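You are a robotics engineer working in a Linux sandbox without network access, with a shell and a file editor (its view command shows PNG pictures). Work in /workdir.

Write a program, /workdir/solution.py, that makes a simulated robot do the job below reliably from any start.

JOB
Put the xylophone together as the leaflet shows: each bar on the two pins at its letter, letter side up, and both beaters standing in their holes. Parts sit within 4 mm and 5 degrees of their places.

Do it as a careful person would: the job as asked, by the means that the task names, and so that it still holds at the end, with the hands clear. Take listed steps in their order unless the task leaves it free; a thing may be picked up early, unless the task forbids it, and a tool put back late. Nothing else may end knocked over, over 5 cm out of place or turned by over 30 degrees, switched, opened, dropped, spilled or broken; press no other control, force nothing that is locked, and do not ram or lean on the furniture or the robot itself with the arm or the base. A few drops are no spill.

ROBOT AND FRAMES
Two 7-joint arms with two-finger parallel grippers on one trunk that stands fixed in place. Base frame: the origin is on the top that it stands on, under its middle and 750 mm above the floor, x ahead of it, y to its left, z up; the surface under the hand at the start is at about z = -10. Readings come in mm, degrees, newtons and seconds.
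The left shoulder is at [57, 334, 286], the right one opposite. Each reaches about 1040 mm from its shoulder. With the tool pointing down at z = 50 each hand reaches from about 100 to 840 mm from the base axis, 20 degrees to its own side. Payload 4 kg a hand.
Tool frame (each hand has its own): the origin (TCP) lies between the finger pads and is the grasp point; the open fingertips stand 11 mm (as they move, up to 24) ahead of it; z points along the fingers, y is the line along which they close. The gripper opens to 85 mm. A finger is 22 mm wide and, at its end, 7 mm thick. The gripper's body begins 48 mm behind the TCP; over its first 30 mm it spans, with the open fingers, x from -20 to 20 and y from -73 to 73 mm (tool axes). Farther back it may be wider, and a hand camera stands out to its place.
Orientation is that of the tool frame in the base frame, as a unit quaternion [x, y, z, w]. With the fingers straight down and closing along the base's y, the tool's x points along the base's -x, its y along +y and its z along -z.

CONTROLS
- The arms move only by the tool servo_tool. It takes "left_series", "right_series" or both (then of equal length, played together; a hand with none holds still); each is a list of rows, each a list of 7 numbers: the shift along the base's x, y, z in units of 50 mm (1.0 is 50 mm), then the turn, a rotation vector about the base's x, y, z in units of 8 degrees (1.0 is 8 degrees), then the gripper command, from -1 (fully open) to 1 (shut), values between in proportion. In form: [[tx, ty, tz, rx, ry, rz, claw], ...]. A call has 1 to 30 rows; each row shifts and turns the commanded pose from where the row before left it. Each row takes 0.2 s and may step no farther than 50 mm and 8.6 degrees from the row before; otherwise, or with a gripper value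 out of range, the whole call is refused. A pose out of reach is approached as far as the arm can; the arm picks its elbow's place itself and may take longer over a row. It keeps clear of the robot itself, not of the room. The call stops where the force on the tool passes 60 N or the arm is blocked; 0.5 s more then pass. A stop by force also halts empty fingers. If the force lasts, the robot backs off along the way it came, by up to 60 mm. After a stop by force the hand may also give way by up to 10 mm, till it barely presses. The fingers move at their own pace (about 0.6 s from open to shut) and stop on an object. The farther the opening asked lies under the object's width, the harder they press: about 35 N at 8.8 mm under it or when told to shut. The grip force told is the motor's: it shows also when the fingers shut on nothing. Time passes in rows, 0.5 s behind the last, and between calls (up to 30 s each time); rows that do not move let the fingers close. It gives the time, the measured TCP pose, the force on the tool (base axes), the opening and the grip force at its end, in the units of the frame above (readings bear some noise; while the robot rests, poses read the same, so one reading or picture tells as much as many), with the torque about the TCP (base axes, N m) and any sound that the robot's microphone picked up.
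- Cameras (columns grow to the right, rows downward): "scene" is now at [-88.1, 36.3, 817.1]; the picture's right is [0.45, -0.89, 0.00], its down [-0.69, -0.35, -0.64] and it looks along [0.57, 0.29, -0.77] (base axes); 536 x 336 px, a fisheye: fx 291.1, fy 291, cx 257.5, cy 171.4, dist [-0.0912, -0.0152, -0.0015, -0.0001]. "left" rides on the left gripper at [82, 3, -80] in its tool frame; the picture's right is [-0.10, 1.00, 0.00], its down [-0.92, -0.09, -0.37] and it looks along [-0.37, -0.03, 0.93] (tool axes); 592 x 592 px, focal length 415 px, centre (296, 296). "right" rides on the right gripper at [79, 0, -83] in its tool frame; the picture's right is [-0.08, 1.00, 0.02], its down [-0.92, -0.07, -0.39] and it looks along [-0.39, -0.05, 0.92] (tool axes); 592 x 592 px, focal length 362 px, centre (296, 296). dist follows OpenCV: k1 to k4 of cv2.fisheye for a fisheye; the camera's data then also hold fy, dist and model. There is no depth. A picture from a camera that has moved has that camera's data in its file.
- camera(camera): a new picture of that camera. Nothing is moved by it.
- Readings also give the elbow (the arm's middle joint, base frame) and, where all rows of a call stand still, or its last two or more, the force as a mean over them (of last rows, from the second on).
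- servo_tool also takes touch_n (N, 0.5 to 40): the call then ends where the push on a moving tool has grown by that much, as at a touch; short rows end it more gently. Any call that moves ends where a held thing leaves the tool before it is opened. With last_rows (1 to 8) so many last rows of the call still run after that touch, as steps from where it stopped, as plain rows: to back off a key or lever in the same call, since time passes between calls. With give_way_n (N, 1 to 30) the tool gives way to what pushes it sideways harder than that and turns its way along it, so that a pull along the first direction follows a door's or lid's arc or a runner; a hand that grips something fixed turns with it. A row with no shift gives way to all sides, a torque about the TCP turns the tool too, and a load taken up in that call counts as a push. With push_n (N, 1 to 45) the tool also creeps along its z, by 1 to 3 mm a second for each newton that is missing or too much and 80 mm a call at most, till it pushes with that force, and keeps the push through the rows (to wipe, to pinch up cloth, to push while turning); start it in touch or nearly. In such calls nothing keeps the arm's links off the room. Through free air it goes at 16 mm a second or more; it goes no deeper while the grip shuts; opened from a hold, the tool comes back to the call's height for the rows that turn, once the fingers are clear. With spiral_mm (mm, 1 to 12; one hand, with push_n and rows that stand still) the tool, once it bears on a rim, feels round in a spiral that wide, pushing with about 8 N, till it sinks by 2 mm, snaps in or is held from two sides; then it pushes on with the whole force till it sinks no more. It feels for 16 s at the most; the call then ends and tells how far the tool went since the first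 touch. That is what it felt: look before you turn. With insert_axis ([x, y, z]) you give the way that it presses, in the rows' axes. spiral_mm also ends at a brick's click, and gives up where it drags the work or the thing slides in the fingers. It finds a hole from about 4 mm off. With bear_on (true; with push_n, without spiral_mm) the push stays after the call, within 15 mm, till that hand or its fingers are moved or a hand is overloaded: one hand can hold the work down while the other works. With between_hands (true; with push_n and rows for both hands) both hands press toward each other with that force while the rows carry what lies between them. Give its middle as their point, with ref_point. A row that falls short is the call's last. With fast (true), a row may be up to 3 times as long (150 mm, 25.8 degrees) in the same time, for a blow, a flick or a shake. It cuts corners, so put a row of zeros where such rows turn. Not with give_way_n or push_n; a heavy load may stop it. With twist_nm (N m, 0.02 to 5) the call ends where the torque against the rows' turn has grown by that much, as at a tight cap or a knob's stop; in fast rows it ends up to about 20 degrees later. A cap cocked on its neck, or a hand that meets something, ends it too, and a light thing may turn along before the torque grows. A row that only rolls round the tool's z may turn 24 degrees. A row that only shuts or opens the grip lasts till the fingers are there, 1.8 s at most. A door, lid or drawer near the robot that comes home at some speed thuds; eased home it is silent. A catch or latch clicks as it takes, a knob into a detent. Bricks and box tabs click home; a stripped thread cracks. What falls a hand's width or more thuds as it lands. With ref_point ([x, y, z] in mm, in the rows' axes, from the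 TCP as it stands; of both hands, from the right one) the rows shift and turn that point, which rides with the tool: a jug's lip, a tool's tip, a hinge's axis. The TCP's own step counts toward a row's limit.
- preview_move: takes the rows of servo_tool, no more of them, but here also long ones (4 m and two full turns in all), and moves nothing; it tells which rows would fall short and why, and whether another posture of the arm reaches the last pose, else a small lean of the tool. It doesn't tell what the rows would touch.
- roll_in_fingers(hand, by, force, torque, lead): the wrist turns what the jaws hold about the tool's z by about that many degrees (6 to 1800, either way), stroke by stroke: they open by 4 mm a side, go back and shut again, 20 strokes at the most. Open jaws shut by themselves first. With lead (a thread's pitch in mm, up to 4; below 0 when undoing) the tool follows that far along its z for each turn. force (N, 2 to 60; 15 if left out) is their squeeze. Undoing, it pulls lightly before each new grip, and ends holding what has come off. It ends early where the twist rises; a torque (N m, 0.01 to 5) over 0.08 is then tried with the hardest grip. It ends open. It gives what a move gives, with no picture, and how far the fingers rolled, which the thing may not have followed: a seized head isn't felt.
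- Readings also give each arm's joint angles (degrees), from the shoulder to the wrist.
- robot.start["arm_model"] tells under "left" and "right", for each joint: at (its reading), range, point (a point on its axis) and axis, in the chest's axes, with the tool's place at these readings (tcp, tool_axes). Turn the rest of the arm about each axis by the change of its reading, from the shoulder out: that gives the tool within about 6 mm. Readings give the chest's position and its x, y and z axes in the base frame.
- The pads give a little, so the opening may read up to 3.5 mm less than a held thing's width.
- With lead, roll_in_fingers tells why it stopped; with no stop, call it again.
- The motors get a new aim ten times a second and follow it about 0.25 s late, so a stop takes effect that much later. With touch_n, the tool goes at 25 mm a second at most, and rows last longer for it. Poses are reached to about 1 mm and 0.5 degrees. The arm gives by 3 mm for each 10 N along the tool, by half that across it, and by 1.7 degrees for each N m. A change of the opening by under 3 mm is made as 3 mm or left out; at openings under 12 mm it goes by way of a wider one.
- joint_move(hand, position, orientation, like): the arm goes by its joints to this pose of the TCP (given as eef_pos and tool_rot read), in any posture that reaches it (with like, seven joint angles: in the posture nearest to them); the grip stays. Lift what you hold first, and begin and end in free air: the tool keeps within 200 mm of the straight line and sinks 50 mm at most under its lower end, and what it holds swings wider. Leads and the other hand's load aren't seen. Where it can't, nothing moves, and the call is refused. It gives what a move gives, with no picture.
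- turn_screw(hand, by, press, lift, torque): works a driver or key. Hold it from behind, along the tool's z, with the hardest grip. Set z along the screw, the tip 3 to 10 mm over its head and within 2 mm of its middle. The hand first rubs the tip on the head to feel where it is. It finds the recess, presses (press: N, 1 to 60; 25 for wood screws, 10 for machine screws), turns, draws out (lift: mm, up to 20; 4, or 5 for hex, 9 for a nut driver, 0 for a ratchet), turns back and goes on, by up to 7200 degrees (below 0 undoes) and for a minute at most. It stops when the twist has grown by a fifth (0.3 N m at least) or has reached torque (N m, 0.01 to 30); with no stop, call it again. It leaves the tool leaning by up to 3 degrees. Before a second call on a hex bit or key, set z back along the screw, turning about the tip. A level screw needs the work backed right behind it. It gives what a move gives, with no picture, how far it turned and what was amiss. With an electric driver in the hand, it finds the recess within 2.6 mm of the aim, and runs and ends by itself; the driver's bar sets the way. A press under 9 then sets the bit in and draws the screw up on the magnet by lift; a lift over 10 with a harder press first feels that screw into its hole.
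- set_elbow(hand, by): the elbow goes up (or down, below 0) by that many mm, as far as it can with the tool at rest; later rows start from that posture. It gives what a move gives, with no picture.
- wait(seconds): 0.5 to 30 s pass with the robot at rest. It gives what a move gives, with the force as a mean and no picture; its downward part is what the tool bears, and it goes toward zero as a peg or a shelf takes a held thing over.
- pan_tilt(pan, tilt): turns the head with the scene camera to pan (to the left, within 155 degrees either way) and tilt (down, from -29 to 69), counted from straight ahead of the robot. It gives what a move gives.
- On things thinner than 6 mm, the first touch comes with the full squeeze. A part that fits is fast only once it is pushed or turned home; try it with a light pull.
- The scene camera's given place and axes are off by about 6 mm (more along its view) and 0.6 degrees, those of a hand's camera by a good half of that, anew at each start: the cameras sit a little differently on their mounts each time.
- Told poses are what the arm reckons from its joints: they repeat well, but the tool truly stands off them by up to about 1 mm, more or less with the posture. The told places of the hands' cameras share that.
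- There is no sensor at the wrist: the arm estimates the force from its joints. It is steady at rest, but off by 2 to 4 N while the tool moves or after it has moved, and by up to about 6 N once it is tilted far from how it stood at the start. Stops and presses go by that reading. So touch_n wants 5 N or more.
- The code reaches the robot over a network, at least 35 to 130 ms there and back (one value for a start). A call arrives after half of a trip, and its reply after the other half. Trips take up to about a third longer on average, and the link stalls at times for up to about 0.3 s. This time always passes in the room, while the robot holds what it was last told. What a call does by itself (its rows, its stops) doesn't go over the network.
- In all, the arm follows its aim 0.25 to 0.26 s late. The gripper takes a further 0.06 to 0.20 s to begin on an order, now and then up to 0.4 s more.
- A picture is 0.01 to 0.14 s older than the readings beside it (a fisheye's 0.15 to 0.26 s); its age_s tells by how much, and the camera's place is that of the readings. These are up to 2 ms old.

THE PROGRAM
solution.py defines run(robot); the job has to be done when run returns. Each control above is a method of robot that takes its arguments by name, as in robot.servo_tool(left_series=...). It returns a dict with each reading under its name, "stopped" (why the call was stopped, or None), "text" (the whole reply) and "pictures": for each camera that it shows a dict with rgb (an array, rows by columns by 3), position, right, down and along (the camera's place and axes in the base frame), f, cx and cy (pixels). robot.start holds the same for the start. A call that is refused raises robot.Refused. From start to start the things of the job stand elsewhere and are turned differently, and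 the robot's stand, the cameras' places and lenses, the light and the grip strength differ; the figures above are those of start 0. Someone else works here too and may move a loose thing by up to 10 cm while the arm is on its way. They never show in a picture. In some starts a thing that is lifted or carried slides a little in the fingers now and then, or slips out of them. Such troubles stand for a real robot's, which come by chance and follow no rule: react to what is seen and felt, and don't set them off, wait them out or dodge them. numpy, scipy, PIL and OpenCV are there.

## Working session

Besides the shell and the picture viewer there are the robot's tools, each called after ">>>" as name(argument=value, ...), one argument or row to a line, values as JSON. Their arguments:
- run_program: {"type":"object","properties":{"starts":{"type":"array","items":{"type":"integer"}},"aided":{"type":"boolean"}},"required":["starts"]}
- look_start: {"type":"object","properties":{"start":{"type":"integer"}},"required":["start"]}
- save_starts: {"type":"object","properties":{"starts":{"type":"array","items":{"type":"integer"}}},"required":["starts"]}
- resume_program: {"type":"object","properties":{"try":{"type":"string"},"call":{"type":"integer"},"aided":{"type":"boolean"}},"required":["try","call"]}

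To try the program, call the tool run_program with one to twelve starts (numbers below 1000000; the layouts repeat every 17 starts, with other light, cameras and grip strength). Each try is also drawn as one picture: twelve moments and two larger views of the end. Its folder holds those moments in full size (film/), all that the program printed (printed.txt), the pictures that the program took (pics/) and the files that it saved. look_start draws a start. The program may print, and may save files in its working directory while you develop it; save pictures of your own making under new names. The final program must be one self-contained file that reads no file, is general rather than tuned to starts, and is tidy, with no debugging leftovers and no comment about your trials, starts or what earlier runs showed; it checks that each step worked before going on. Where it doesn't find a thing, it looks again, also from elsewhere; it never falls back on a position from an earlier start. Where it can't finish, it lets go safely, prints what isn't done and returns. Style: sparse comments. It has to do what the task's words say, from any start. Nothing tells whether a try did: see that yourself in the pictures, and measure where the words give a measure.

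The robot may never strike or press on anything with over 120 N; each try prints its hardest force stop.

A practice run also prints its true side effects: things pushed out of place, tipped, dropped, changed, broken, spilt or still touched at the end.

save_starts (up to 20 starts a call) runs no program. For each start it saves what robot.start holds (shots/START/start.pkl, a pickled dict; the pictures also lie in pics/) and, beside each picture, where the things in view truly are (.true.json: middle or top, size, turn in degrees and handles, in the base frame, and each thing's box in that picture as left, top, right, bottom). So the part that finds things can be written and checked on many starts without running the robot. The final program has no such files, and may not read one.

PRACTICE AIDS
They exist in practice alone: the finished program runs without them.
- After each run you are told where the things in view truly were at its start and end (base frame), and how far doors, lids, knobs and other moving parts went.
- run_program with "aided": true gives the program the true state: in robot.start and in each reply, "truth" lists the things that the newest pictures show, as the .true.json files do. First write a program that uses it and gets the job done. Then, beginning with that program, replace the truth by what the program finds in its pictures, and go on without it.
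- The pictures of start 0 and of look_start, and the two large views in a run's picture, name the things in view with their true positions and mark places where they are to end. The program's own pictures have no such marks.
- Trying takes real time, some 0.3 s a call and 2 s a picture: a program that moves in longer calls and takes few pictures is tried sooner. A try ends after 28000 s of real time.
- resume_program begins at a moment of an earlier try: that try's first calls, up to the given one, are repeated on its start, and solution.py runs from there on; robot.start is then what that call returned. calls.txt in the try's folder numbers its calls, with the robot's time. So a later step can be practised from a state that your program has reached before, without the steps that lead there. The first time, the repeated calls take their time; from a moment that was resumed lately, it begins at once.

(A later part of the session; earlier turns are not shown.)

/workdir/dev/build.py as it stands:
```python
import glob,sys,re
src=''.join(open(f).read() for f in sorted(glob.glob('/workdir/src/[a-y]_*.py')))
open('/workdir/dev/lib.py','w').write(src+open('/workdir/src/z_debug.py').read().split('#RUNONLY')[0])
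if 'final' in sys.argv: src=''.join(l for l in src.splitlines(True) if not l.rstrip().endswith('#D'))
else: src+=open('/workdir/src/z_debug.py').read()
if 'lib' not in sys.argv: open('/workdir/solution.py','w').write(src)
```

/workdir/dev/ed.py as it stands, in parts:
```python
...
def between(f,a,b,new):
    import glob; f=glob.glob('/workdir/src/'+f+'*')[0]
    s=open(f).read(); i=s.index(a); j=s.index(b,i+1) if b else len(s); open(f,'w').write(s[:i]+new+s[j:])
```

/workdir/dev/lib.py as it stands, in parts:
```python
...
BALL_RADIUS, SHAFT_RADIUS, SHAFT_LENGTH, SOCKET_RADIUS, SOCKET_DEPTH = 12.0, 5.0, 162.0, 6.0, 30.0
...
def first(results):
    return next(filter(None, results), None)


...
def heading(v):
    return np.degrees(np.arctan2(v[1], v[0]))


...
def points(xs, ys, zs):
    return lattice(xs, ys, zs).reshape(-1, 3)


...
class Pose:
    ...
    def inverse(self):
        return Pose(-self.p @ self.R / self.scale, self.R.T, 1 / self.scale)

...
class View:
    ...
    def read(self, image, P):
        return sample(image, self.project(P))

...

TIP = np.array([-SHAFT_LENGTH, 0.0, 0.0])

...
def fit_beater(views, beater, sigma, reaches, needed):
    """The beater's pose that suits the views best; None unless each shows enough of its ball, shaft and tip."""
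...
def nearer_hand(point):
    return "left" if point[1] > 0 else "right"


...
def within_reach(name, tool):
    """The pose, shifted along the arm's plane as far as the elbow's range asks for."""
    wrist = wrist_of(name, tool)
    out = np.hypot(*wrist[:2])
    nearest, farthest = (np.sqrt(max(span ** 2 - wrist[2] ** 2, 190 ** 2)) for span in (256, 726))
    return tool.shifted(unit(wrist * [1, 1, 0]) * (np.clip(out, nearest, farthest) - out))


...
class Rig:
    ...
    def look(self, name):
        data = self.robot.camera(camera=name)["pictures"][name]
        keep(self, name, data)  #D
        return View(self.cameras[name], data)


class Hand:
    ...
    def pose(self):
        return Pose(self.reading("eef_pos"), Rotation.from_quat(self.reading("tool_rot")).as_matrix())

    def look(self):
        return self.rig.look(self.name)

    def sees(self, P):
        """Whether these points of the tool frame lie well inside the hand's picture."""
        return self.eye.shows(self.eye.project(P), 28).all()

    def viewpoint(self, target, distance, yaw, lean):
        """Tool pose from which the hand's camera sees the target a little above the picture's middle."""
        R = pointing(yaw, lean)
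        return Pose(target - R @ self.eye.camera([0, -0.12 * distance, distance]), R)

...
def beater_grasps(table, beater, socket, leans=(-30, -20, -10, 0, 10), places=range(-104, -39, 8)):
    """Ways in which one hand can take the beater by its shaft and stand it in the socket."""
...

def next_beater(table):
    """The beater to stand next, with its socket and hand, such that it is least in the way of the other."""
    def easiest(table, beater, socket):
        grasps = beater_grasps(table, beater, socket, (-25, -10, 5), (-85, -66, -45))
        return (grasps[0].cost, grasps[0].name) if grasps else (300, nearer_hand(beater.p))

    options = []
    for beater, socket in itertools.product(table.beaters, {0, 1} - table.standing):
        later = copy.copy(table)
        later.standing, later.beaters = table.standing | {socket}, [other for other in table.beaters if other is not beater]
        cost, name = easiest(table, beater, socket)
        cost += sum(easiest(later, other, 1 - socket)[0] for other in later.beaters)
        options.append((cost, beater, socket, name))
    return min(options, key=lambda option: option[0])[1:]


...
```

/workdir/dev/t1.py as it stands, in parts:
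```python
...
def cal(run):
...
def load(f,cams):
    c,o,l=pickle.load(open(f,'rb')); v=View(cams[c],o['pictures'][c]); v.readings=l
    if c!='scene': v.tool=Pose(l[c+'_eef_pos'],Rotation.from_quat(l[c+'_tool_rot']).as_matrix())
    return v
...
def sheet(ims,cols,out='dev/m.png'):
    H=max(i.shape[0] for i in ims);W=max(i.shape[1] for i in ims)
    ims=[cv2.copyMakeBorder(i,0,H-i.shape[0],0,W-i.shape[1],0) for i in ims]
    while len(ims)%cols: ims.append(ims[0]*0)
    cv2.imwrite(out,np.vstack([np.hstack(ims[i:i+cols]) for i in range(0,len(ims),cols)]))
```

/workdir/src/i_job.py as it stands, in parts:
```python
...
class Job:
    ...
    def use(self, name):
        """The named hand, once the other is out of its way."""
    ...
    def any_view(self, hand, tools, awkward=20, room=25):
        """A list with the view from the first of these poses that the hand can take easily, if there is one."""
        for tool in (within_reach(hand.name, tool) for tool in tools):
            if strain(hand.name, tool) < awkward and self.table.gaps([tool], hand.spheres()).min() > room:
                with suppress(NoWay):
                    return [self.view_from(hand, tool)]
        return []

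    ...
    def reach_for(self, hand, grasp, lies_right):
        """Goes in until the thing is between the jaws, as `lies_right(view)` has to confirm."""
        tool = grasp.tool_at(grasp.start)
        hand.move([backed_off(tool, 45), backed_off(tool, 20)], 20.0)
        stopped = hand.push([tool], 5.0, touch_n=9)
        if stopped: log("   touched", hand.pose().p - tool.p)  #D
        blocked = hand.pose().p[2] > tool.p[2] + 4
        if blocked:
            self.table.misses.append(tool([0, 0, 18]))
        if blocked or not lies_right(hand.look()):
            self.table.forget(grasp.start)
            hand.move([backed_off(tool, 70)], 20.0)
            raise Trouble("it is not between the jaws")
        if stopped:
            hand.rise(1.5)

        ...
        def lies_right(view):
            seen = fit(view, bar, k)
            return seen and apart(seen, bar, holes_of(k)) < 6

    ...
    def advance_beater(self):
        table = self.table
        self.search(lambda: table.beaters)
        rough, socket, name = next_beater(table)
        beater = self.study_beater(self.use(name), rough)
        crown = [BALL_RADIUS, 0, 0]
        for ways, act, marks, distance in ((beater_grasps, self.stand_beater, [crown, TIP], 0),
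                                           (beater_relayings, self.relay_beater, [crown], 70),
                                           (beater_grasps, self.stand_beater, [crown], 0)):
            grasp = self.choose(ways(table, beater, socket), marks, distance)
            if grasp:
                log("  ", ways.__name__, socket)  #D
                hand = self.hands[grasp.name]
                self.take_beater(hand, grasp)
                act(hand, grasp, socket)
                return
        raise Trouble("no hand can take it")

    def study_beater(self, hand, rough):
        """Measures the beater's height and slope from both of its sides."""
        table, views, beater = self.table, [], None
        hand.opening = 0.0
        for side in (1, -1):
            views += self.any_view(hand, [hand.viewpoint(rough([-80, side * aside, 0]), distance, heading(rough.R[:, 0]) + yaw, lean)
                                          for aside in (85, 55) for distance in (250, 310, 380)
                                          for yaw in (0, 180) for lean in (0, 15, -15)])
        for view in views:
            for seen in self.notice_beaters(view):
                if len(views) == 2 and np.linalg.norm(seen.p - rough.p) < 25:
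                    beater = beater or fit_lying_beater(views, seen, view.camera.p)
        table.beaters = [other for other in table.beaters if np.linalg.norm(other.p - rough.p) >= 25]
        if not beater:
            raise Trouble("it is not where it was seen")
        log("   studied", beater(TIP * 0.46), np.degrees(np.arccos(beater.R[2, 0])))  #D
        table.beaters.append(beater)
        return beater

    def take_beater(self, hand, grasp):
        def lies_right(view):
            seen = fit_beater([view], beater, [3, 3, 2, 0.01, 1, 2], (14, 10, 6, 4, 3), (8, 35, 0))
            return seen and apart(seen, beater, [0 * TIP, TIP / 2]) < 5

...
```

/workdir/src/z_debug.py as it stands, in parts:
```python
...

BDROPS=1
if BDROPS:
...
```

>>> run_program(
  starts=[8,9,12],
  aided=true,
)

```text
start 8: the program ran to its end; ended at 2146 s after 1523 calls; force stops 0; side effects: none; picture: runs/022_start8/film.png
truly, at the start (base frame, mm): xylophone frame middle [249.0, 89.0, 33.0], turned 83.0 degrees; low c note bar middle [217.0, -430.0, 6.0], turned -69.0 degrees; low d note bar middle [440.0, 512.0, 6.0], turned -90.0 degrees; low e note bar middle [236.0, -344.0, 6.0], turned -90.0 degrees; low f note bar middle [244.0, -290.0, 6.0], turned -95.0 degrees; low g note bar middle [349.0, 459.0, 6.0], turned -103.0 degrees; low a note bar middle [289.0, 345.0, 6.0], turned -98.0 degrees; low h note bar middle [617.0, 287.0, 6.0], turned -128.0 degrees; high c note bar middle [201.0, 543.0, 6.0], turned -69.0 degrees; high d note bar middle [154.0, -183.0, 6.0], turned -87.0 degrees; high e note bar middle [272.0, 395.0, 6.0], turned -96.0 degrees; high f note bar middle [470.0, 389.0, 6.0], turned -178.0 degrees; high g note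 bar middle [264.0, -240.0, 6.0], turned 91.0 degrees; beater middle [411.0, -313.0, 18.0], turned 23.0 degrees; beater middle [454.0, -300.0, 18.0], turned 23.0 degrees; leaflet middle [556.0, 21.0, 123.0], turned -91.0 degrees
truly, at the end (base frame, mm): xylophone frame middle [249.0, 89.0, 33.0], turned 83.0 degrees; low c note bar middle [217.0, -94.0, 48.0], turned -97.0 degrees; low d note bar middle [222.0, -60.0, 48.0], turned -97.0 degrees; low e note bar middle [227.0, -27.0, 48.0], turned -97.0 degrees; low f note bar middle [231.0, 6.0, 48.0], turned -98.0 degrees; low g note bar middle [234.0, 40.0, 48.0], turned -97.0 degrees; low a note bar middle [238.0, 74.0, 48.0], turned -97.0 degrees; low h note bar middle [242.0, 107.0, 48.0], turned -98.0 degrees; high c note bar middle [247.0, 140.0, 48.0], turned -99.0 degrees; high d note bar middle [252.0, 174.0, 48.0], turned -98.0 degrees; high e note bar middle [255.0, 207.0, 48.0], turned -97.0 degrees; high f note bar middle [260.0, 241.0, 48.0], turned -98.0 degrees; high g note bar middle [265.0, 275.0, 48.0], turned 83.0 degrees; beater middle [433.0, -156.0, 8.0], turned -15.0 degrees; beater middle [171.0, 289.0, 107.0], turned 166.0 degrees
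Not done: beater (it is not between the jaws).

start 9: the program ran to its end; ended at 1078 s after 821 calls; force stops 0; side effects: none; picture: runs/022_start9/film.png
truly, at the start (base frame, mm): xylophone frame middle [264.0, -89.0, 24.0], turned 91.0 degrees; low c note bar middle [354.0, -631.0, -2.0], turned -90.0 degrees; low d note bar middle [189.0, -490.0, -2.0], turned 92.0 degrees; low e note bar middle [286.0, 272.0, -2.0], turned 84.0 degrees; low f note bar middle [288.0, 324.0, -2.0], turned 91.0 degrees; low g note bar middle [230.0, 161.0, -2.0], turned -85.0 degrees; low a note bar middle [241.0, 217.0, -2.0], turned 92.0 degrees; low h note bar middle [217.0, -550.0, -2.0], turned 82.0 degrees; high c note bar middle [236.0, 404.0, -2.0], turned 107.0 degrees; high d note bar middle [372.0, -324.0, -2.0], turned -73.0 degrees; high e note bar middle [284.0, -427.0, -2.0], turned 93.0 degrees; high f note bar middle [422.0, 148.0, -2.0], turned 18.0 degrees; high g note bar middle [566.0, 239.0, -2.0], turned 130.0 degrees; beater middle [435.0, -465.0, 9.0], turned 4.0 degrees; beater middle [477.0, -466.0, 9.0], turned 4.0 degrees; leaflet middle [593.0, -119.0, 123.0], turned -98.0 degrees
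truly, at the end (base frame, mm): xylophone frame middle [264.0, -89.0, 24.0], turned 91.0 degrees; low c note bar middle [259.0, -263.0, 37.0], turned -89.0 degrees; low d note bar middle [259.0, -232.0, 37.0], turned 91.0 degrees; low e note bar middle [258.0, -200.0, 37.0], turned 91.0 degrees; low f note bar middle [257.0, -168.0, 37.0], turned 91.0 degrees; low g note bar middle [256.0, -137.0, 37.0], turned -88.0 degrees; low a note bar middle [256.0, -106.0, 37.0], turned 92.0 degrees; low h note bar middle [255.0, -75.0, 37.0], turned 91.0 degrees; high c note bar middle [254.0, -43.0, 37.0], turned 91.0 degrees; high d note bar middle [254.0, -11.0, 37.0], turned -90.0 degrees; high e note bar middle [253.0, 19.0, 37.0], turned 91.0 degrees; high f note bar middle [252.0, 52.0, 37.0], turned 92.0 degrees; high g note bar middle [252.0, 84.0, 37.0], turned 91.0 degrees; beater middle [165.0, 30.0, 93.0], turned -5.0 degrees; beater middle [166.0, 84.0, 93.0], turned 64.0 degrees

start 12: the program ran to its end; ended at 762 s after 536 calls; force stops 0; side effects: none; picture: runs/022_start12/film.png
truly, at the start (base frame, mm): xylophone frame middle [303.0, -116.0, 23.0], turned -95.0 degrees; low c note bar middle [439.0, 424.0, -3.0], turned 97.0 degrees; low d note bar middle [244.0, -369.0, -3.0], turned 85.0 degrees; low e note bar middle [257.0, 271.0, -3.0], turned -83.0 degrees; low f note bar middle [260.0, -465.0, -3.0], turned -95.0 degrees; low g note bar middle [229.0, -585.0, -3.0], turned -119.0 degrees; low a note bar middle [432.0, 328.0, -3.0], turned -114.0 degrees; low h note bar middle [420.0, 203.0, -3.0], turned -26.0 degrees; high c note bar middle [253.0, 226.0, -3.0], turned -87.0 degrees; high d note bar middle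 [513.0, 158.0, -3.0], turned -4.0 degrees; high f note bar middle [288.0, 155.0, -3.0], turned 87.0 degrees; high g note bar middle [263.0, -525.0, -3.0], turned 68.0 degrees; beater middle [386.0, -499.0, 6.0], turned 155.0 degrees; beater middle [429.0, -508.0, 9.0], turned -6.0 degrees; leaflet middle [599.0, -213.0, 132.0], turned -94.0 degrees; beater rest middle [416.0, -502.0, 1.0], turned -106.0 degrees
truly, at the end (base frame, mm): xylophone frame middle [303.0, -116.0, 23.0], turned -95.0 degrees; low c note bar middle [326.0, 60.0, 37.0], turned 85.0 degrees; low d note bar middle [325.0, 28.0, 37.0], turned 85.0 degrees; low e note bar middle [322.0, -4.0, 37.0], turned -95.0 degrees; low f note bar middle [318.0, -36.0, 37.0], turned -95.0 degrees; low g note bar middle [316.0, -68.0, 37.0], turned -95.0 degrees; low a note bar middle [314.0, -100.0, 37.0], turned -95.0 degrees; low h note bar middle [310.0, -133.0, 37.0], turned -95.0 degrees; high c note bar middle [308.0, -164.0, 37.0], turned -95.0 degrees; high d note bar middle [305.0, -196.0, 37.0], turned 85.0 degrees; high e note bar middle [303.0, -228.0, 37.0], turned -95.0 degrees; high f note bar middle [300.0, -260.0, 37.0], turned 86.0 degrees; high g note bar middle [299.0, -293.0, 37.0], turned 84.0 degrees; beater middle [391.0, -246.0, 94.0], turned 129.0 degrees; beater middle [385.0, -302.0, 94.0], turned -87.0 degrees
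```

```bash
cd /workdir; python3 dev/ev.py | cut -c1-150; grep -h "dropping at" runs/022*/log.txt; awk '/BEATER 2/{f=1} f' runs/022_start8/log.txt | grep -v "elbow\|preview" | head -90 | cut -c1-150
```

```text
022_start8 t=2138]  frame moved 0.4 bars<=1.5 beaters [(471.2, 87), (1.1, 0)] nudges 6
   BAR F v032 !! 198.50 stopped in row 4 (left hand): the held thing left the tool; the commanded pose is now the 
   BAR F v032 TROUBLE stopped in row 4 (left hand): the held thing left the tool; the commanded pose is now the me
   BAR F v040 STRAY (([ 243.56, -290.81, 6. ]), ([175.23, 0.22, -0.23]))
   BAR F v042 !! 265.50 stopped in row 4 (left hand): the held thing left the tool; the commanded pose is now the 
   BAR F v042 TROUBLE stopped in row 4 (left hand): the held thing left the tool; the commanded pose is now the me
   BAR F v050 STRAY (([ 243.04, -294.49, 5.94]), ([176.81, 0.17, -1.2 ]))
   BEATER 2 v112 beater_relayings 0
   BEATER 2 v114 TROUBLE it is not between the jaws
   BEATER 2 v121 beater_relayings 0
   BEATER 2 v123 TROUBLE it is not between the jaws
022_start9 t=1073]  frame moved 1.0 bars<=2.3 beaters [(1.5, 0), (1.4, 1)] nudges 0
   BAR D v021 TROUBLE it is not between the jaws
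   BAR D v029 STRAY (([ 139.75, -475.62, -2.24]), ([-177.5 , 0.23, -0.68]))
   BEATER 2 v107 TROUBLE it is not where it was seen
   BEATER 2 v114 TROUBLE it is not where it was seen
   BEATER 2 v170 beater_relayings 1
022_start12 t=756]  frame moved 1.0 bars<=2.4 beaters [(1.3, 0), (1.4, 0)] nudges 4
   BAR e v060 short [ 178.6 -414.8 414.6] [ 177.14 -411.68 70.71] [ -9.2 0.9 1.8 98.5 13.1 117.5 -155.8]
   BAR e v060 TROUBLE the right hand fell short of its goal
   dropping at [ 388.05 -432.    181.4 ] [-0.11 -0.49 -0.86]
   dropping at [ 374.45 -415.13  231.83] [-0.25 -0.42 -0.87]
   dropping at [ 348.51 -145.71  204.27] [-0.1  -0.01 -1.  ]
   dropping at [ 437.59 -413.61  181.1 ] [-0.12  0.43 -0.89]
   dropping at [ 412.95 -320.52  161.75] [-0.33  0.31 -0.89]
BEATER 2
  [v110 right t=651]
   sees 
   beater fit [-0.45 -0.3  -0.58  0.   -0.17  1.07] [14  5  0]
   beater fit [ 1.04  0.18 -3.64 -0.    0.18  0.32] [38 76 11]
   beaters [array([ 434.2 , -155.95,   11.69])]
   rest 0.36 [401.2  -87.79  -1.79] 166.22
  [v111 right t=657]
  [v112 right t=665]
   beater fit [-4.36  0.26  0.02 -0.   -1.16 -0.13] [8 6 9]
   beater fit [ 0.    0.14 -0.25  0.    0.06 -0.92] [0 7 0]
   beater fit [-3.04 -0.78 -0.56 -0.    0.11 -0.3 ] [11  8 11]
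   beater fit [-1.85  1.62 -1.07  0.   -0.26  0.67] [ 8  6 10]
   beater fit [-1.94 -2.36 -1.9  -0.   -0.43 -1.67] [10  7 11]
   beater fit [ 1.88 -1.86  3.2   0.    1.71 -1.08] [4 5 9]
   beater fit [ 0.21 -1.19 -3.1   0.    0.95 -0.07] [40 77  7]
   beaters [array([ 431.12, -155.16,   13.23])]
   rest 0.34 [ 362.44 -234.48   -1.79] 133.11
   beater fit [-0.09  0.1  -0.02 -0.   -1.41  0.64] [28 33  0]
   beater fit [ 0.02  0.36  0.46 -0.    0.25  0.02] [34 77  6]
   beater fit [ 1.94  0.91 -4.15 -0.   -2.15 -1.3 ] [33 78 10]
   beaters [array([ 432.75, -154.5 ,    8.17])]
   rest 0.48 [397.09 -92.52  -1.79] 172.26
   studied [ 432.89 -155.48    8.73] 87.11
   grasp left cost 44.36 hold [-109.26   -0.     17.26] -0.00 open 22.00 goal [410.   133.76  10.63] [-0.    0.05 -1.  ]
   beater_relayings 0
  [v113 left t=690]
   beater fit [ 0.35 -0.36 -1.52 -0.    0.6  -0.08] [33 80 15]
  [v114 left t=693]
   beater fit [ 0.34 -0.5  -0.26 -0.   -0.14 -0.1 ] [ 0 73 11]
TROUBLE it is not between the jaws
  [v115 scene t=695]
  [v116 left t=695]
  [v117 left t=704]
   sees 
   beaters []
  [v118 left t=707]
   sees 
   beater fit [-3.51 -0.49  0.06 -0.   -2.3   0.04] [20 59 12]
   beater fit [ 0.29 -2.07 -1.08 -0.   -0.   -0.  ] [21  0  0]
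   beater fit [-1.86  0.56 -0.9  -0.    0.3   1.74] [18 21  0]
   beaters []
  [v119 right t=715]
   sees 
   beater fit [ 2.85  1.34 -7.68 -0.    0.99  0.4 ] [35 75 14]
   beaters [array([ 433.53, -153.78,    8.7 ])]
   rest 0.37 [ 442.73 -113.45   -1.79] 4.12
  [v120 right t=721]
  [v121 right t=730]
   beater fit [-2.23 -0.92 -3.03 -0.   -0.8  -0.42] [10  7 12]
   beater fit [-2.6  -0.62 -1.75 -0.   -0.84 -0.25] [10  5 10]
   beater fit [-2.26 -1.26 -2.54 -0.   -0.73 -1.35] [11  5 11]
   beater fit [ 0.15 -1.41 -3.43  0.    0.85  0.  ] [39 78  7]
   beaters [array([ 431.1 , -155.43,   12.77])]
   rest 0.33 [ 442.19 -130.06   -1.79] 81.09
   beater fit [ 0.06  0.24  0.31  0.   -2.03  0.91] [28 33  0]
   beater fit [ 0.15  0.5   0.74 -0.    0.41 -0.02] [35 78 10]
   beater fit [ 1.76  0.67 -4.04 -0.   -2.5  -0.81] [34 77 12]
   beaters [array([ 432.42, -154.37,    7.83])]
   rest 0.47 [ 395.25 -102.42   -1.79] 172.20
   studied [ 432.73 -155.61    8.77] 87.18
   grasp left cost 44.27 hold [-109.26   -0.     17.18] -0.00 open 22.00 goal [410.   133.76  10.63] [-0.    0.05 -1.  ]
   beater_relayings 0
  [v122 left t=748]
   beater fit [ 0.59 -0.61 -1.14  0.    0.21 -0.15] [33 79 15]
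  [v123 left t=751]
   beater fit [ 0.38 -0.7  -0.61 -0.   -0.11 -0.22] [ 0 74 15]
TROUBLE it is not between the jaws
  [v124 scene t=753]
  [v125 left t=753]
  [v126 left t=761]
   sees 
   beaters []
  [v127 left t=764]
   sees 
   beater fit [-3.56 -0.31 -0.55 -0.   -1.77 -0.29] [14 64 13]
   beater fit [ 0.2  -2.32 -1.54 -0.   -0.   -0.  ] [19  0  0]
   beater fit [ 1.05 -2.04 -1.61 -0.   -0.   -0.  ] [14  0  0]
   beaters []
  [v128 right t=773]
   sees 
   beater fit [-0.65 -0.45 -0.27  0.    0.06 -0.64] [12  7  0]
   beater fit [-0.5  -0.81 -0.57  0.    0.63 -2.24] [17 20  0]
   beater fit [-1.15 -0.4  -0.33  0.   -0.1   0.37] [22  6  0]
   beater fit [ 1.94  0.95 -5.75 -0.    0.31  0.33] [37 74  8]
   beaters [array([ 433.47, -155.05,    9.75])]
   rest 0.36 [400.96 -87.8   -1.79] 166.55
  [v129 right t=780]
  [v130 right t=787]
   beater fit [-2.35 -0.99 -3.31 -0.   -0.91 -0.27] [ 9  7 11]
```

```bash
cd /workdir && grep -n -B12 -A12 "  short" runs/022_start12/log.txt | cut -c1-170; grep -n -B8 -A3 "v021" runs/022_start9/log.txt | cut -c1-170;  awk '/BEATER 2/{f=1} f' runs/022_start9/log.txt | grep -v "elbow\|preview\|beater fit\|rest\|sees" | tr '\n' ' ' | sed 's/  */ /g' | cut -c1-3500
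```

```text
471-   bar fit [-0.17  0.33  0.07 -0.02  0.07 -0.09] [115  64]
472-   bar fit [-0.17  0.33  0.07 -0.02  0.08 -0.09] [115  64]
473-   frame 0.08 -0.13 -0.02 96
474-   error [ 0.44  0.6  -0.07  0.44  0.32 -0.1 ]
475-   down False [ 0.38  0.25 12.07] 12.32 [-0.2 -0.5 -0.2]
476-  [v060 left t=394]
477-   bar fit [-0.27  0.71  0.75 -0.   -0.01  0.3 ] [134  40]
478-   seated (np.float64(1.0), np.True_)
479-BAR e
480-   elbow [ 43.1  53.7 -47.8  70.1  39.1  71.7  94.3] [ 62.8  45.   -4.   71.1   3.3  63.5 117.4]
481-   grasp right cost 54.54 hold [-0.58 -0.   18.69] -40.00 open 35.69 goal [ 302.92 -229.24   42.2 ] [-0.64  0.05 -0.77]
482-   mountings
483:   short [ 178.6 -414.8  414.6] [ 177.14 -411.68   70.71] [  -9.2    0.9    1.8   98.5   13.1  117.5 -155.8]
484-TROUBLE the right hand fell short of its goal
485-  [v061 scene t=413]
486-  [v062 right t=413]
487-   grasp right cost 54.54 hold [-0.58 -0.   18.69] -40.00 open 35.69 goal [ 302.92 -229.24   42.2 ] [-0.64  0.05 -0.77]
488-   mountings
489-  [v063 right t=419]
490-   sees e(0.5,moved 0.5)
491-  [v064 right t=422]
492-   bar fit [-0.22 -0.07  0.74 -0.01  0.07  0.01] [127  64]
493-   bar fit [-0.22 -0.07  0.74 -0.01  0.07  0.01] [127  64]
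494-   gap 0.01 [0.9 1.7 2.3] [  10.1   52.1   31.3  139.7  -14.4   31.1 -138. ]
495-   elbow [  12.5   46.4   35.2  140.   -10.3   36.4 -139.6] [  -7.9   41.9    6.8  139.2   16.2   37.4 -173.4]
72-   error [ 0.24  0.05 -0.22  0.24 -0.27 -0.33]
73-   down False [-0.47  0.39  0.62] 0.50 [ 0.1  0.7 -1.3]
74-  [v020 right t=135]
75-   bar fit [ 0.22 -0.97  0.27 -0.    0.08 -0.3 ] [127  51]
76-   seated (np.float64(0.9878048780487805), np.True_)
77-BAR D
78-   grasp right cost 32.44 hold [-12.28  -0.    17.46] 10.00 open 35.18 goal [ 258.53 -231.71   42.96] [-0.17 -0.   -0.98]
79-   mountings
80:  [v021 right t=138]
81-   sees D(0.0,moved 0.3) H(0.0,moved 0.4) e(0.1,moved 0.2)
82-   touched [ 2.14  0.63 10.33]
83-TROUBLE it is not between the jaws
BEATER 2 [v099 right t=579] [v100 right t=584] beaters [array([ 434.34, -390.49, 2.03])] beaters [array([ 433.28, -390.35, 13.64])] studied [ 435.12 -389.35 5.43] 82.63 grasp right cost 37.90 hold [ 70.62 0. -22.9 ] 30.00 open 22.00 goal [164.48 84.42 162.04] [-0.83 -0.24 -0.5 ] beater_grasps 1 [v101 right t=588] [v102 right t=591] gap -0.17 [-0.7 2.8 0.8] [ -0.7 49.2 27.5 102.4 -35.9 59.9 -1.1] dropping at [ 412.95 -320.52 161.75] [-0.33 0.31 -0.89] TROUBLE TEST DROP [v103 scene t=599] [v104 right t=599] [v105 right t=605] beaters [array([ 408.9 , -335.63, 0.84])] [v106 left t=622] [v107 left t=624] beaters [array([ 408.64, -333.55, 5.12])] beaters [] TROUBLE it is not where it was seen [v108 scene t=624] [v109 left t=624] [v110 left t=633] beaters [] [v111 left t=635] beaters [] [v112 right t=643] beaters [array([ 408.77, -336.04, 1.35])] [v113 left t=657] [v114 left t=659] beaters [array([ 408.75, -333.97, 5.32])] beaters [] TROUBLE it is not where it was seen [v115 scene t=659] [v116 left t=659] [v117 left t=669] beaters [] [v118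 left t=671] beaters [] [v119 right t=679] beaters [array([ 408.73, -336.06, 1.18])] [v120 left t=692] [v121 left t=695] beaters [array([ 408.89, -332.87, 4.84])] beaters [] TROUBLE it is not where it was seen [v122 scene t=695] [v123 left t=695] [v124 left t=705] beaters [] [v125 left t=708] beaters [] [v126 right t=715] beaters [array([ 408.52, -336.24, 1.76])] [v127 left t=730] [v128 left t=731] beaters [array([ 409.28, -333.72, 5.12])] beaters [] TROUBLE it is not where it was seen [v129 scene t=731] [v130 left t=731] [v131 left t=742] beaters [] [v132 left t=745] beaters [] [v133 right t=752] beaters [array([ 408.73, -335.72, 0.08])] [v134 left t=766] [v135 left t=768] beaters [array([ 408.53, -333.52, 4.83])] beaters [] TROUBLE it is not where it was seen [v136 scene t=768] [v137 left t=768] [v138 left t=777] beaters [] [v139 left t=780] beaters [] [v140 right t=786] beaters [array([ 408.52, -336.2 , 1.21])] [v141 left t=802] [v142 left t=805] beaters [array([ 408.8 , -333.72, 5.82])] beaters [] TROUBLE it is not where it was seen [v143 scene t=805] [v144 left t=805] [v145 left t=815] beaters [] [v146 left t=818] beaters [] [v147 right t=824] beaters [array([ 408.62, -335.94, 0.27])] [v148 left t=839] [v149 left t=841] beaters [array([ 408.86, -333.77, 6.37])] beaters [] TROUBLE it is not where it was seen [v150 scene t=841] [v151 left t=841] [v152 left t=851] beaters [] [v153 left t=854] beaters [] [v154 right t=861] beaters [array([ 408.59, -335.9 , 1.31])] [v155 left t=876] [v156 left t=878] beaters [array([ 408.82, -333.67, 6. ])] beaters [] TROUBLE it is not where it was seen [v157 scene t=878] [v158 left t=878] [v159 left t=888] beaters [] [v160 left t=890] beaters [] [v161 right t=897] beaters [array([ 408.63, -335.87, -0.28])] [v162 left t=911] [v163 left t=914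] beaters [array([ 408.85, -333.19, 5.21])] beaters [] TROUBLE it is not where it was seen [v164 scene t=914] [v165 left t=914] [v166 left t=923] beaters [] [v167 left t=925] beaters [] [v168 right t=933] beaters [array([ 408.58, -337.05, 6.75])] [v169 right t=937] [v170 right t=939] beaters [array([ 409.15, -333.65, 5.63])] beaters [array([ 408.03, -336.63, 4.29])] studied [ 408.53 -335.71 0.05] 87.08 grasp right cost 18.59 hold [46.37 -0. 17. ] 0.00 open 22.00 goal [410. -80.12 2.62] [ 0. 0.05 -1. ] beater_relayings 1 [v171 right t=944] [v172 right t=947] gap -0.17 [-1.6 1.4 0.7] [ 3.7 36.4 7.2 124.6 -11.9 16.5 -7.6] [v173 right t=967] 
```

```bash
cd /workdir && grep -A16 "v106" runs/022_start9/log.txt | cut -c1-170; python3 - <<'EOF'
import sys; sys.path.insert(0,'dev')
from t1 import *
F,cams,L=cal('runs/022_start9')
sheet([load(f'runs/022_start9/v{n}.pkl',cams).rgb[...,::-1].astype(np.uint8) for n in (106,107)],2)
EOF
```

```text
  [v106 left t=622]
  [v107 left t=624]
   beater fit [ 0.25 -0.3  -2.73  0.    0.87 -0.44] [40 70  0]
   beaters [array([ 408.64, -333.55,    5.12])]
   rest 0.36 [ 432.79 -336.94   -8.97] 159.05
   beater fit [ 0.2  -0.5  -1.65  0.   -3.7   1.03] [ 0 73  8]
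   beater fit [ 0.05 -0.5  -1.6   0.    0.67 -0.2 ] [ 0 73  8]
   beater fit [ 1.21 -1.96 -6.43 -0.    3.34 -1.06] [ 0 41  0]
   beater fit [-0.08 -0.49 -1.54  0.    4.63 -1.31] [ 0 72  8]
   beater fit [ 1.26 -1.35 -4.29 -0.    0.76 -0.37] [ 0 35  0]
   beaters []
TROUBLE it is not where it was seen
  [v108 scene t=624]
  [v109 left t=624]
  [v110 left t=633]
   sees 
   beaters []
```

View /workdir/dev/m.png

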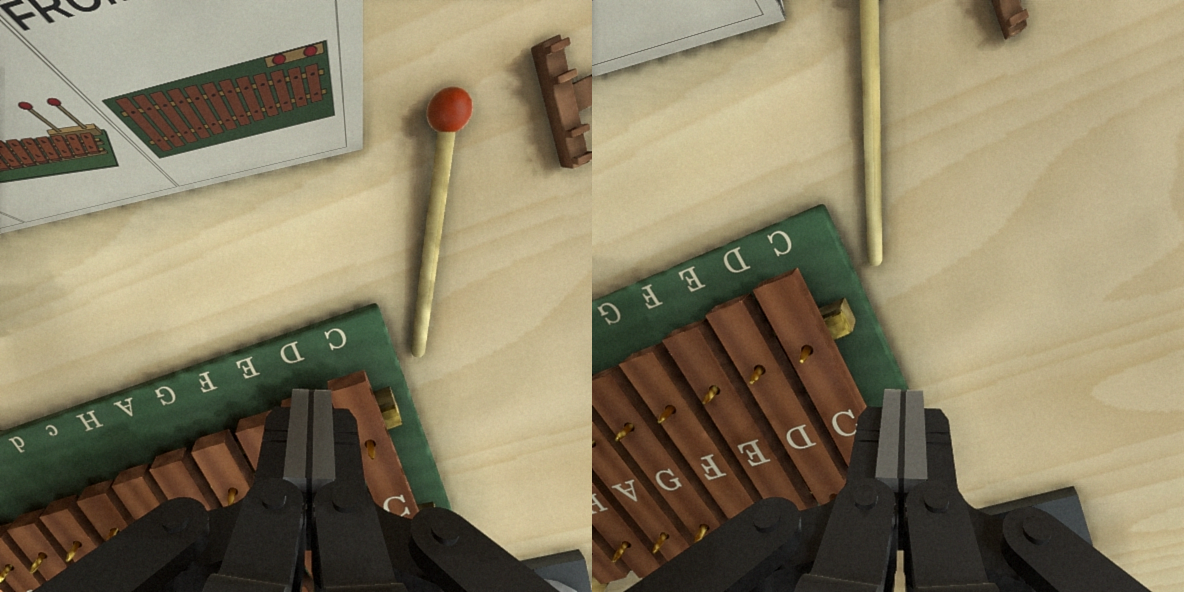

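```bash
cd /workdir && cat > /tmp/e.py <<'EOF'
import sys; sys.path.insert(0,'dev'); from ed import *
between('h_','def next_beater',None,'''def next_beater(table):
    """The beater to stand next, with its socket, such that it is least in the way of the other."""
    def least_cost(table, beater, socket):
        return min((grasp.cost for grasp in beater_grasps(table, beater, socket, (-25, -10, 5), (-85, -66, -45))), default=300)

    def total_cost(option):
        beater, socket = option
        later = copy.copy(table)
        later.standing, later.beaters = table.standing | {socket}, [other for other in table.beaters if other is not beater]
        return least_cost(table, beater, socket) + sum(least_cost(later, other, 1 - socket) for other in later.beaters)

    return min(itertools.product(table.beaters, {0, 1} - table.standing), key=total_cost)


''')
sub('i_','''        rough, socket, name = next_beater(table)
        beater = self.study_beater(self.use(name), rough)
''','''        rough, socket = next_beater(table)
        beater = self.study_beater(rough)
''')
between('i_','    def study_beater','        for view in views:','''    def study_beater(self, rough):
        """Measures the beater's height and slope from both of its sides."""
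        table, hand, views, beater = self.table, self.use(nearer_hand(rough(TIP / 2))), [], None
        hand.opening, ends = 0.0, rough([CROWN, TIP])
        for side in (1, -1):
            tools = [hand.viewpoint(rough([-80, side * aside, 0]), distance, heading(rough.R[:, 0]) + yaw, lean)
                     for yaws in ((0, 180), (90, 270)) for aside in (85, 55) for distance in (250, 310, 380)
                     for yaw in yaws for lean in (0, 15, -15)]
            views += self.any_view(hand, [tool for tool in tools if hand.sees(within_reach(hand.name, tool).inverse()(ends))])
''')
sub('i_','''        crown = [BALL_RADIUS, 0, 0]
''','')
s=open('src/i_job.py').read().replace('[crown','[CROWN'); open('src/i_job.py','w').write(s)
sub('e_','TIP = np.array([-SHAFT_LENGTH, 0.0, 0.0])','CROWN, TIP = points([BALL_RADIUS, -SHAFT_LENGTH], 0, 0)')
sub('i_','''            seen = fit_beater([view], beater, [3, 3, 2, 0.01, 1, 2], (14, 10, 6, 4, 3), (8, 35, 0))
''','''            seen = first(fit_beater([view], beater, [3, 3, 2, 0.01, 1, 2], (14, 10, 6, 4, 3), needed)
                         for needed in ((8, 35, 0), (0, 35, 6)))
''')
sub('i_','''        blocked = hand.pose().p[2] > tool.p[2] + 4
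        if blocked:
            self.table.misses.append(tool([0, 0, 18]))
        if blocked or not lies_right(hand.look()):
''','''        if hand.pose().p[2] > tool.p[2] + 4 or not lies_right(hand.look()):
            self.table.misses.append(tool([0, 0, 18]))
''')
sub('z_','BDROPS=1','BDROPS=2')
EOF
python3 /tmp/e.py && python3 dev/build.py
```

```text
(no output)
```

>>> run_program(
  starts=[14,15,16],
  aided=true,
)

```text
start 14: the program ran to its end; ended at 755 s after 598 calls; force stops 0; side effects: none; picture: runs/023_start14/film.png
truly, at the start (base frame, mm): xylophone frame middle [253.0, -21.0, 28.0], turned 90.0 degrees; low c note bar middle [239.0, -395.0, 0.0], turned -92.0 degrees; low d note bar middle [311.0, 399.0, 0.0], turned -95.0 degrees; low e note bar middle [341.0, 462.0, 0.0], turned 91.0 degrees; low f note bar middle [249.0, -441.0, 0.0], turned 87.0 degrees; low g note bar middle [241.0, -343.0, 0.0], turned 87.0 degrees; low a note bar middle [289.0, 350.0, 0.0], turned 88.0 degrees; low h note bar middle [288.0, 293.0, 0.0], turned 85.0 degrees; high c note bar middle [298.0, 243.0, 0.0], turned -94.0 degrees; high d note bar middle [229.0, -289.0, 0.0], turned -100.0 degrees; high e note bar middle [460.0, 286.0, 0.0], turned -9.0 degrees; high f note bar middle [544.0, 256.0, 0.0], turned 11.0 degrees; high g note bar middle [235.0, -522.0, 0.0], turned -58.0 degrees; beater middle [430.0, -386.0, 13.0], turned -9.0 degrees; beater middle [474.0, -398.0, 13.0], turned -9.0 degrees; leaflet middle [555.0, -51.0, 116.0], turned -105.0 degrees
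truly, at the end (base frame, mm): xylophone frame middle [253.0, -21.0, 28.0], turned 90.0 degrees; low c note bar middle [243.0, -212.0, 43.0], turned -90.0 degrees; low d note bar middle [242.0, -177.0, 43.0], turned -90.0 degrees; low e note bar middle [242.0, -142.0, 43.0], turned 89.0 degrees; low f note bar middle [243.0, -107.0, 43.0], turned 90.0 degrees; low g note bar middle [244.0, -73.0, 43.0], turned 90.0 degrees; low a note bar middle [243.0, -38.0, 43.0], turned 89.0 degrees; low h note bar middle [244.0, -3.0, 43.0], turned 89.0 degrees; high c note bar middle [245.0, 32.0, 43.0], turned -91.0 degrees; high d note bar middle [244.0, 66.0, 43.0], turned -90.0 degrees; high e note bar middle [244.0, 100.0, 43.0], turned -90.0 degrees; high f note bar middle [245.0, 136.0, 43.0], turned -89.0 degrees; high g note bar middle [245.0, 170.0, 43.0], turned -90.0 degrees; beater middle [330.0, -233.0, 54.0], turned -5.0 degrees; beater middle [148.0, 173.0, 105.0], turned 174.0 degrees
Not done: beater (it was not found).

start 15: the program ran to its end; ended at 798 s after 607 calls; force stops 0; side effects: none; picture: runs/023_start15/film.png
truly, at the start (base frame, mm): xylophone frame middle [221.0, 41.0, 34.0], turned -85.0 degrees; low c note bar middle [280.0, 505.0, 6.0], turned -69.0 degrees; low d note bar middle [242.0, 416.0, 6.0], turned -101.0 degrees; low e note bar middle [236.0, -217.0, 6.0], turned 92.0 degrees; low f note bar middle [485.0, 392.0, 6.0], turned 174.0 degrees; low g note bar middle [182.0, -505.0, 6.0], turned 103.0 degrees; low a note bar middle [391.0, 319.0, 6.0], turned -171.0 degrees; low h note bar middle [226.0, -277.0, 6.0], turned 91.0 degrees; high c note bar middle [259.0, 313.0, 6.0], turned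 -91.0 degrees; high d note bar middle [196.0, -429.0, 6.0], turned 97.0 degrees; high e note bar middle [242.0, 366.0, 6.0], turned -95.0 degrees; high g note bar middle [268.0, -357.0, 6.0], turned 72.0 degrees; beater middle [380.0, -314.0, 18.0], turned 2.0 degrees; beater middle [425.0, -317.0, 18.0], turned 2.0 degrees; leaflet middle [607.0, -86.0, 142.0], turned -88.0 degrees; beater rest middle [403.0, -315.0, 10.0], turned -88.0 degrees
truly, at the end (base frame, mm): xylophone frame middle [221.0, 41.0, 34.0], turned -85.0 degrees; low c note bar middle [216.0, 231.0, 49.0], turned -85.0 degrees; low d note bar middle [219.0, 196.0, 49.0], turned -85.0 degrees; low e note bar middle [221.0, 162.0, 49.0], turned 95.0 degrees; low f note bar middle [224.0, 128.0, 49.0], turned 94.0 degrees; low g note bar middle [227.0, 93.0, 49.0], turned 95.0 degrees; low a note bar middle [229.0, 59.0, 49.0], turned -85.0 degrees; low h note bar middle [232.0, 25.0, 49.0], turned 94.0 degrees; high c note bar middle [234.0, -9.0, 49.0], turned -84.0 degrees; high d note bar middle [237.0, -44.0, 49.0], turned 95.0 degrees; high e note bar middle [240.0, -77.0, 49.0], turned -85.0 degrees; high f note bar middle [243.0, -112.0, 49.0], turned -86.0 degrees; high g note bar middle [246.0, -147.0, 49.0], turned 95.0 degrees; beater middle [335.0, -83.0, 110.0], turned 48.0 degrees; beater middle [340.0, -142.0, 110.0], turned 42.0 degrees

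start 16: the program ran to its end; ended at 624 s after 489 calls; force stops 0; side effects: none; picture: runs/023_start16/film.png
truly, at the start (base frame, mm): xylophone frame middle [291.0, 90.0, 31.0], turned -90.0 degrees; low c note bar middle [397.0, 502.0, 5.0], turned 79.0 degrees; low d note bar middle [213.0, -353.0, 5.0], turned -94.0 degrees; low e note bar middle [303.0, -438.0, 5.0], turned 116.0 degrees; low f note bar middle [329.0, 578.0, 5.0], turned 71.0 degrees; low g note bar middle [210.0, -230.0, 5.0], turned -91.0 degrees; low a note bar middle [307.0, 387.0, 5.0], turned 90.0 degrees; low h note bar middle [611.0, 357.0, 5.0], turned 84.0 degrees; high c note bar middle [208.0, -301.0, 5.0], turned -89.0 degrees; high d note bar middle [175.0, -164.0, 5.0], turned -110.0 degrees; high e note bar middle [195.0, 440.0, 5.0], turned 111.0 degrees; high f note bar middle [427.0, 377.0, 5.0], turned -14.0 degrees; high g note bar middle [232.0, 338.0, 5.0], turned -92.0 degrees; beater middle [374.0, -238.0, 16.0], turned -12.0 degrees; beater middle [416.0, -251.0, 16.0], turned 168.0 degrees; leaflet middle [578.0, -42.0, 136.0], turned -91.0 degrees
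truly, at the end (base frame, mm): xylophone frame middle [291.0, 90.0, 31.0], turned -90.0 degrees; low c note bar middle [298.0, 268.0, 45.0], turned 91.0 degrees; low d note bar middle [299.0, 235.0, 45.0], turned -91.0 degrees; low e note bar middle [298.0, 202.0, 45.0], turned 90.0 degrees; low f note bar middle [299.0, 171.0, 45.0], turned 91.0 degrees; low g note bar middle [299.0, 138.0, 45.0], turned -89.0 degrees; low a note bar middle [299.0, 106.0, 45.0], turned 90.0 degrees; low h note bar middle [300.0, 74.0, 45.0], turned 91.0 degrees; high c note bar middle [300.0, 42.0, 45.0], turned -90.0 degrees; high d note bar middle [301.0, 9.0, 45.0], turned -89.0 degrees; high e note bar middle [300.0, -24.0, 45.0], turned 90.0 degrees; high f note bar middle [300.0, -55.0, 45.0], turned -90.0 degrees; high g note bar middle [300.0, -87.0, 45.0], turned -88.0 degrees; beater middle [390.0, -32.0, 102.0], turned 164.0 degrees; beater middle [389.0, -90.0, 102.0], turned -68.0 degrees
```

```bash
cd /workdir; python3 dev/ev.py | cut -c1-150; grep "dropping at" runs/023*/log.txt
```

```text
023_start14 t=746]  frame moved 0.7 bars<=1.8 beaters [(389.9, 84), (1.4, 0)] nudges 5
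   BEATER 2 v100 TROUBLE it is not where it was seen
   BEATER 2 v114 TROUBLE it was not found
   BEATER 2 v134 TROUBLE it was not found
023_start15 t=793]  frame moved 0.5 bars<=1.8 beaters [(1.1, 0), (0.6, 0)] nudges 2
   BAR C v015 TROUBLE it is not between the jaws
   BAR C v023 STRAY (([338.89, 501.91, 6.26]), ([-158.98, 0.07, -1.04]))
   BEATER 1 v092 beater_relayings 1
   BEATER 2 v110 TROUBLE it is not where it was seen
   BEATER 2 v115 TROUBLE it is not where it was seen
023_start16 t=619]  frame moved 0.5 bars<=1.6 beaters [(1.1, 0), (0.9, 0)] nudges 0
   BEATER 2 v095 beater_relayings 0
runs/023_start14/log.txt:   dropping at [ 329.16 -178.72  177.64] [-0.25  0.15 -0.96]
runs/023_start15/log.txt:   dropping at [ 413.97 -296.19  198.01] [-0.09  0.45 -0.89]
runs/023_start15/log.txt:   dropping at [ 397.82 -131.17  239.62] [-0.01 -0.43 -0.9 ]
runs/023_start16/log.txt:   dropping at [ 378.71 -154.17  189.53] [ 0.03 -0.59 -0.8 ]
runs/023_start16/log.txt:   dropping at [ 203.38 -179.95   95.68] [ 0.05 -0.   -1.  ]
```

```bash
cd /workdir && awk '/dropping at/{f=1} f' runs/023_start14/log.txt | head -42 | cut -c1-120;  grep -A12 "v110" runs/023_start15/log.txt | cut -c1-120; python3 - <<'EOF'
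import sys; sys.path.insert(0,'dev')
from t1 import *
ims=[]
for r,ns in (('023_start14',(99,100)),('023_start15',(109,110))):
    F,cams,L=cal('runs/'+r)
    ims+=[load(f'runs/{r}/v{n:03d}.pkl',cams).rgb[...,::-1].astype(np.uint8) for n in ns]
sheet(ims,2)
EOF
```

```text
   dropping at [ 329.16 -178.72  177.64] [-0.25  0.15 -0.96]
TROUBLE TEST DROP
  [v085 scene t=482]
  [v086 right t=482]
  [v087 right t=493]
   elbow [ 23.9  40.1  53.   89.5 -33.7  67.7 -64.1] [  4.7  32.8  18.8  88.8 -11.6  60.3 -82.8]
  [v088 right t=497]
   beater fit [-0.21  1.09  2.6   0.   -0.07 -0.44] [38 79 15]
   beaters [array([ 473.7 , -398.03,   12.65])]
   rest 0.84 [ 454.23 -389.43   -7.19] 80.70
   beater fit [ 0.11  0.07  0.29  0.   -0.08  0.01] [38 74 15]
   beater fit [-0.79  1.08 -0.03  0.    0.01  0.97] [17  9  0]
   beater fit [-0.86  1.33 -0.93  0.   -0.18  0.52] [22 10  0]
   beater fit [-0.54  1.48  0.26  0.   -0.08  1.19] [16  8  0]
   beater fit [-0.32 -1.14  2.64 -0.   -0.    0.29] [37 74 15]
   beaters [array([ 473.74, -398.26,   12.77])]
   rest 0.87 [ 453.47 -389.99   -7.19] 81.51
   studied [ 473.74 -398.14   12.83] 89.85
   grasp right cost 18.17 hold [68.44  0.   -8.61] 20.00 open 22.00 goal [148.68 173.32 180.83] [-0.91  0.25 -0.34]
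   beater_grasps 1
  [v089 right t=501]
   beater fit [ 0.29 -0.09  1.12 -0.   -0.51 -0.02] [40 80 15]
  [v090 right t=504]
   beater fit [ 0.5  -0.34  1.06 -0.   -0.46 -0.07] [39 80 15]
   gap -0.20 [-0.2  0.4  0.7] [-20.   42.6   6.7 109.  -37.4  40.9 -42.3]
   elbow [-13.8  50.1 -47.4 106.2 -15.5  68.3  82.5] [  4.5  40.6 -16.7 107.1 -32.3  77.1 102.8]
  [v091 right t=520]
   beater fit [ 0.9   0.29  1.55 -0.   -0.19  0.18] [39 46 13]
   elbow [ 12.7  56.8 -35.2  95.8 -28.   78.  136.7] [ 33.6  50.3  -0.6  96.4 -45.   92.7 155.5]
  [v092 right t=525]
   beater fit [-0.02 -0.11 -0.58 -0.   -0.    0.  ] [36 37 13]
   socket [-1.18 -0.96 -0.  ] [6]
   down [-0.36  0.16  1.14] [-0.6  0.7  3.1]
  [v093 right t=536]
   beater fit [ 0.05 -1.26 -2.01 -0.    0.16 -0.83] [39 47 15]
   ball [-0.73  0.01  0.05]
BEATER 2
  [v094 right t=544]
   sees 
   beater fit [ 0.45 -1.61  0.39  0.    0.04 -1.35] [18 18  0]
   beater fit [-1.11  0.1  -0.86 -0.    0.    0.1 ] [22 20  0]
   beater fit [-1.79 -1.1   0.74 -0.   -0.44 -0.19] [23 39  2]
  [v110 right t=634]
   beater fit [-0.1   0.74  0.25 -0.   -0.15 -1.86] [7 9 0]
   beater fit [ 0.52 -3.09  0.21 -0.   -0.05 -1.04] [14  6  0]
   beater fit [-3.13 -0.59  0.43  0.    0.13 -0.24] [14 12  0]
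   beater fit [-1.14  2.96  0.35 -0.   -0.   -0.  ] [11  0  0]
   beater fit [-0.38  0.92  0.54 -0.   -0.09 -0.44] [ 8 17  0]
   beater fit [-2.09  1.78  0.28 -0.    0.35  1.02] [14 12  0]
   beater fit [-1.42 -2.55  0.76  0.    0.17 -0.74] [13 18  0]
   beater fit [-2.55  0.04 -1.9  -0.   -1.6  -0.68] [10 20  7]
   beater fit [ 0.09 -2.5   0.29 -0.   -0.03 -1.57] [13  6  0]
   beater fit [ 2.82 -1.9  -0.72 -0.   -0.73  0.34] [22 39 14]
   beater fit [-1.77 -1.2  -0.92 -0.   -0.21 -0.05] [21 10  4]
   beater fit [-2.1   2.43 -0.27  0.   -1.38  1.42] [23 23  9]
```

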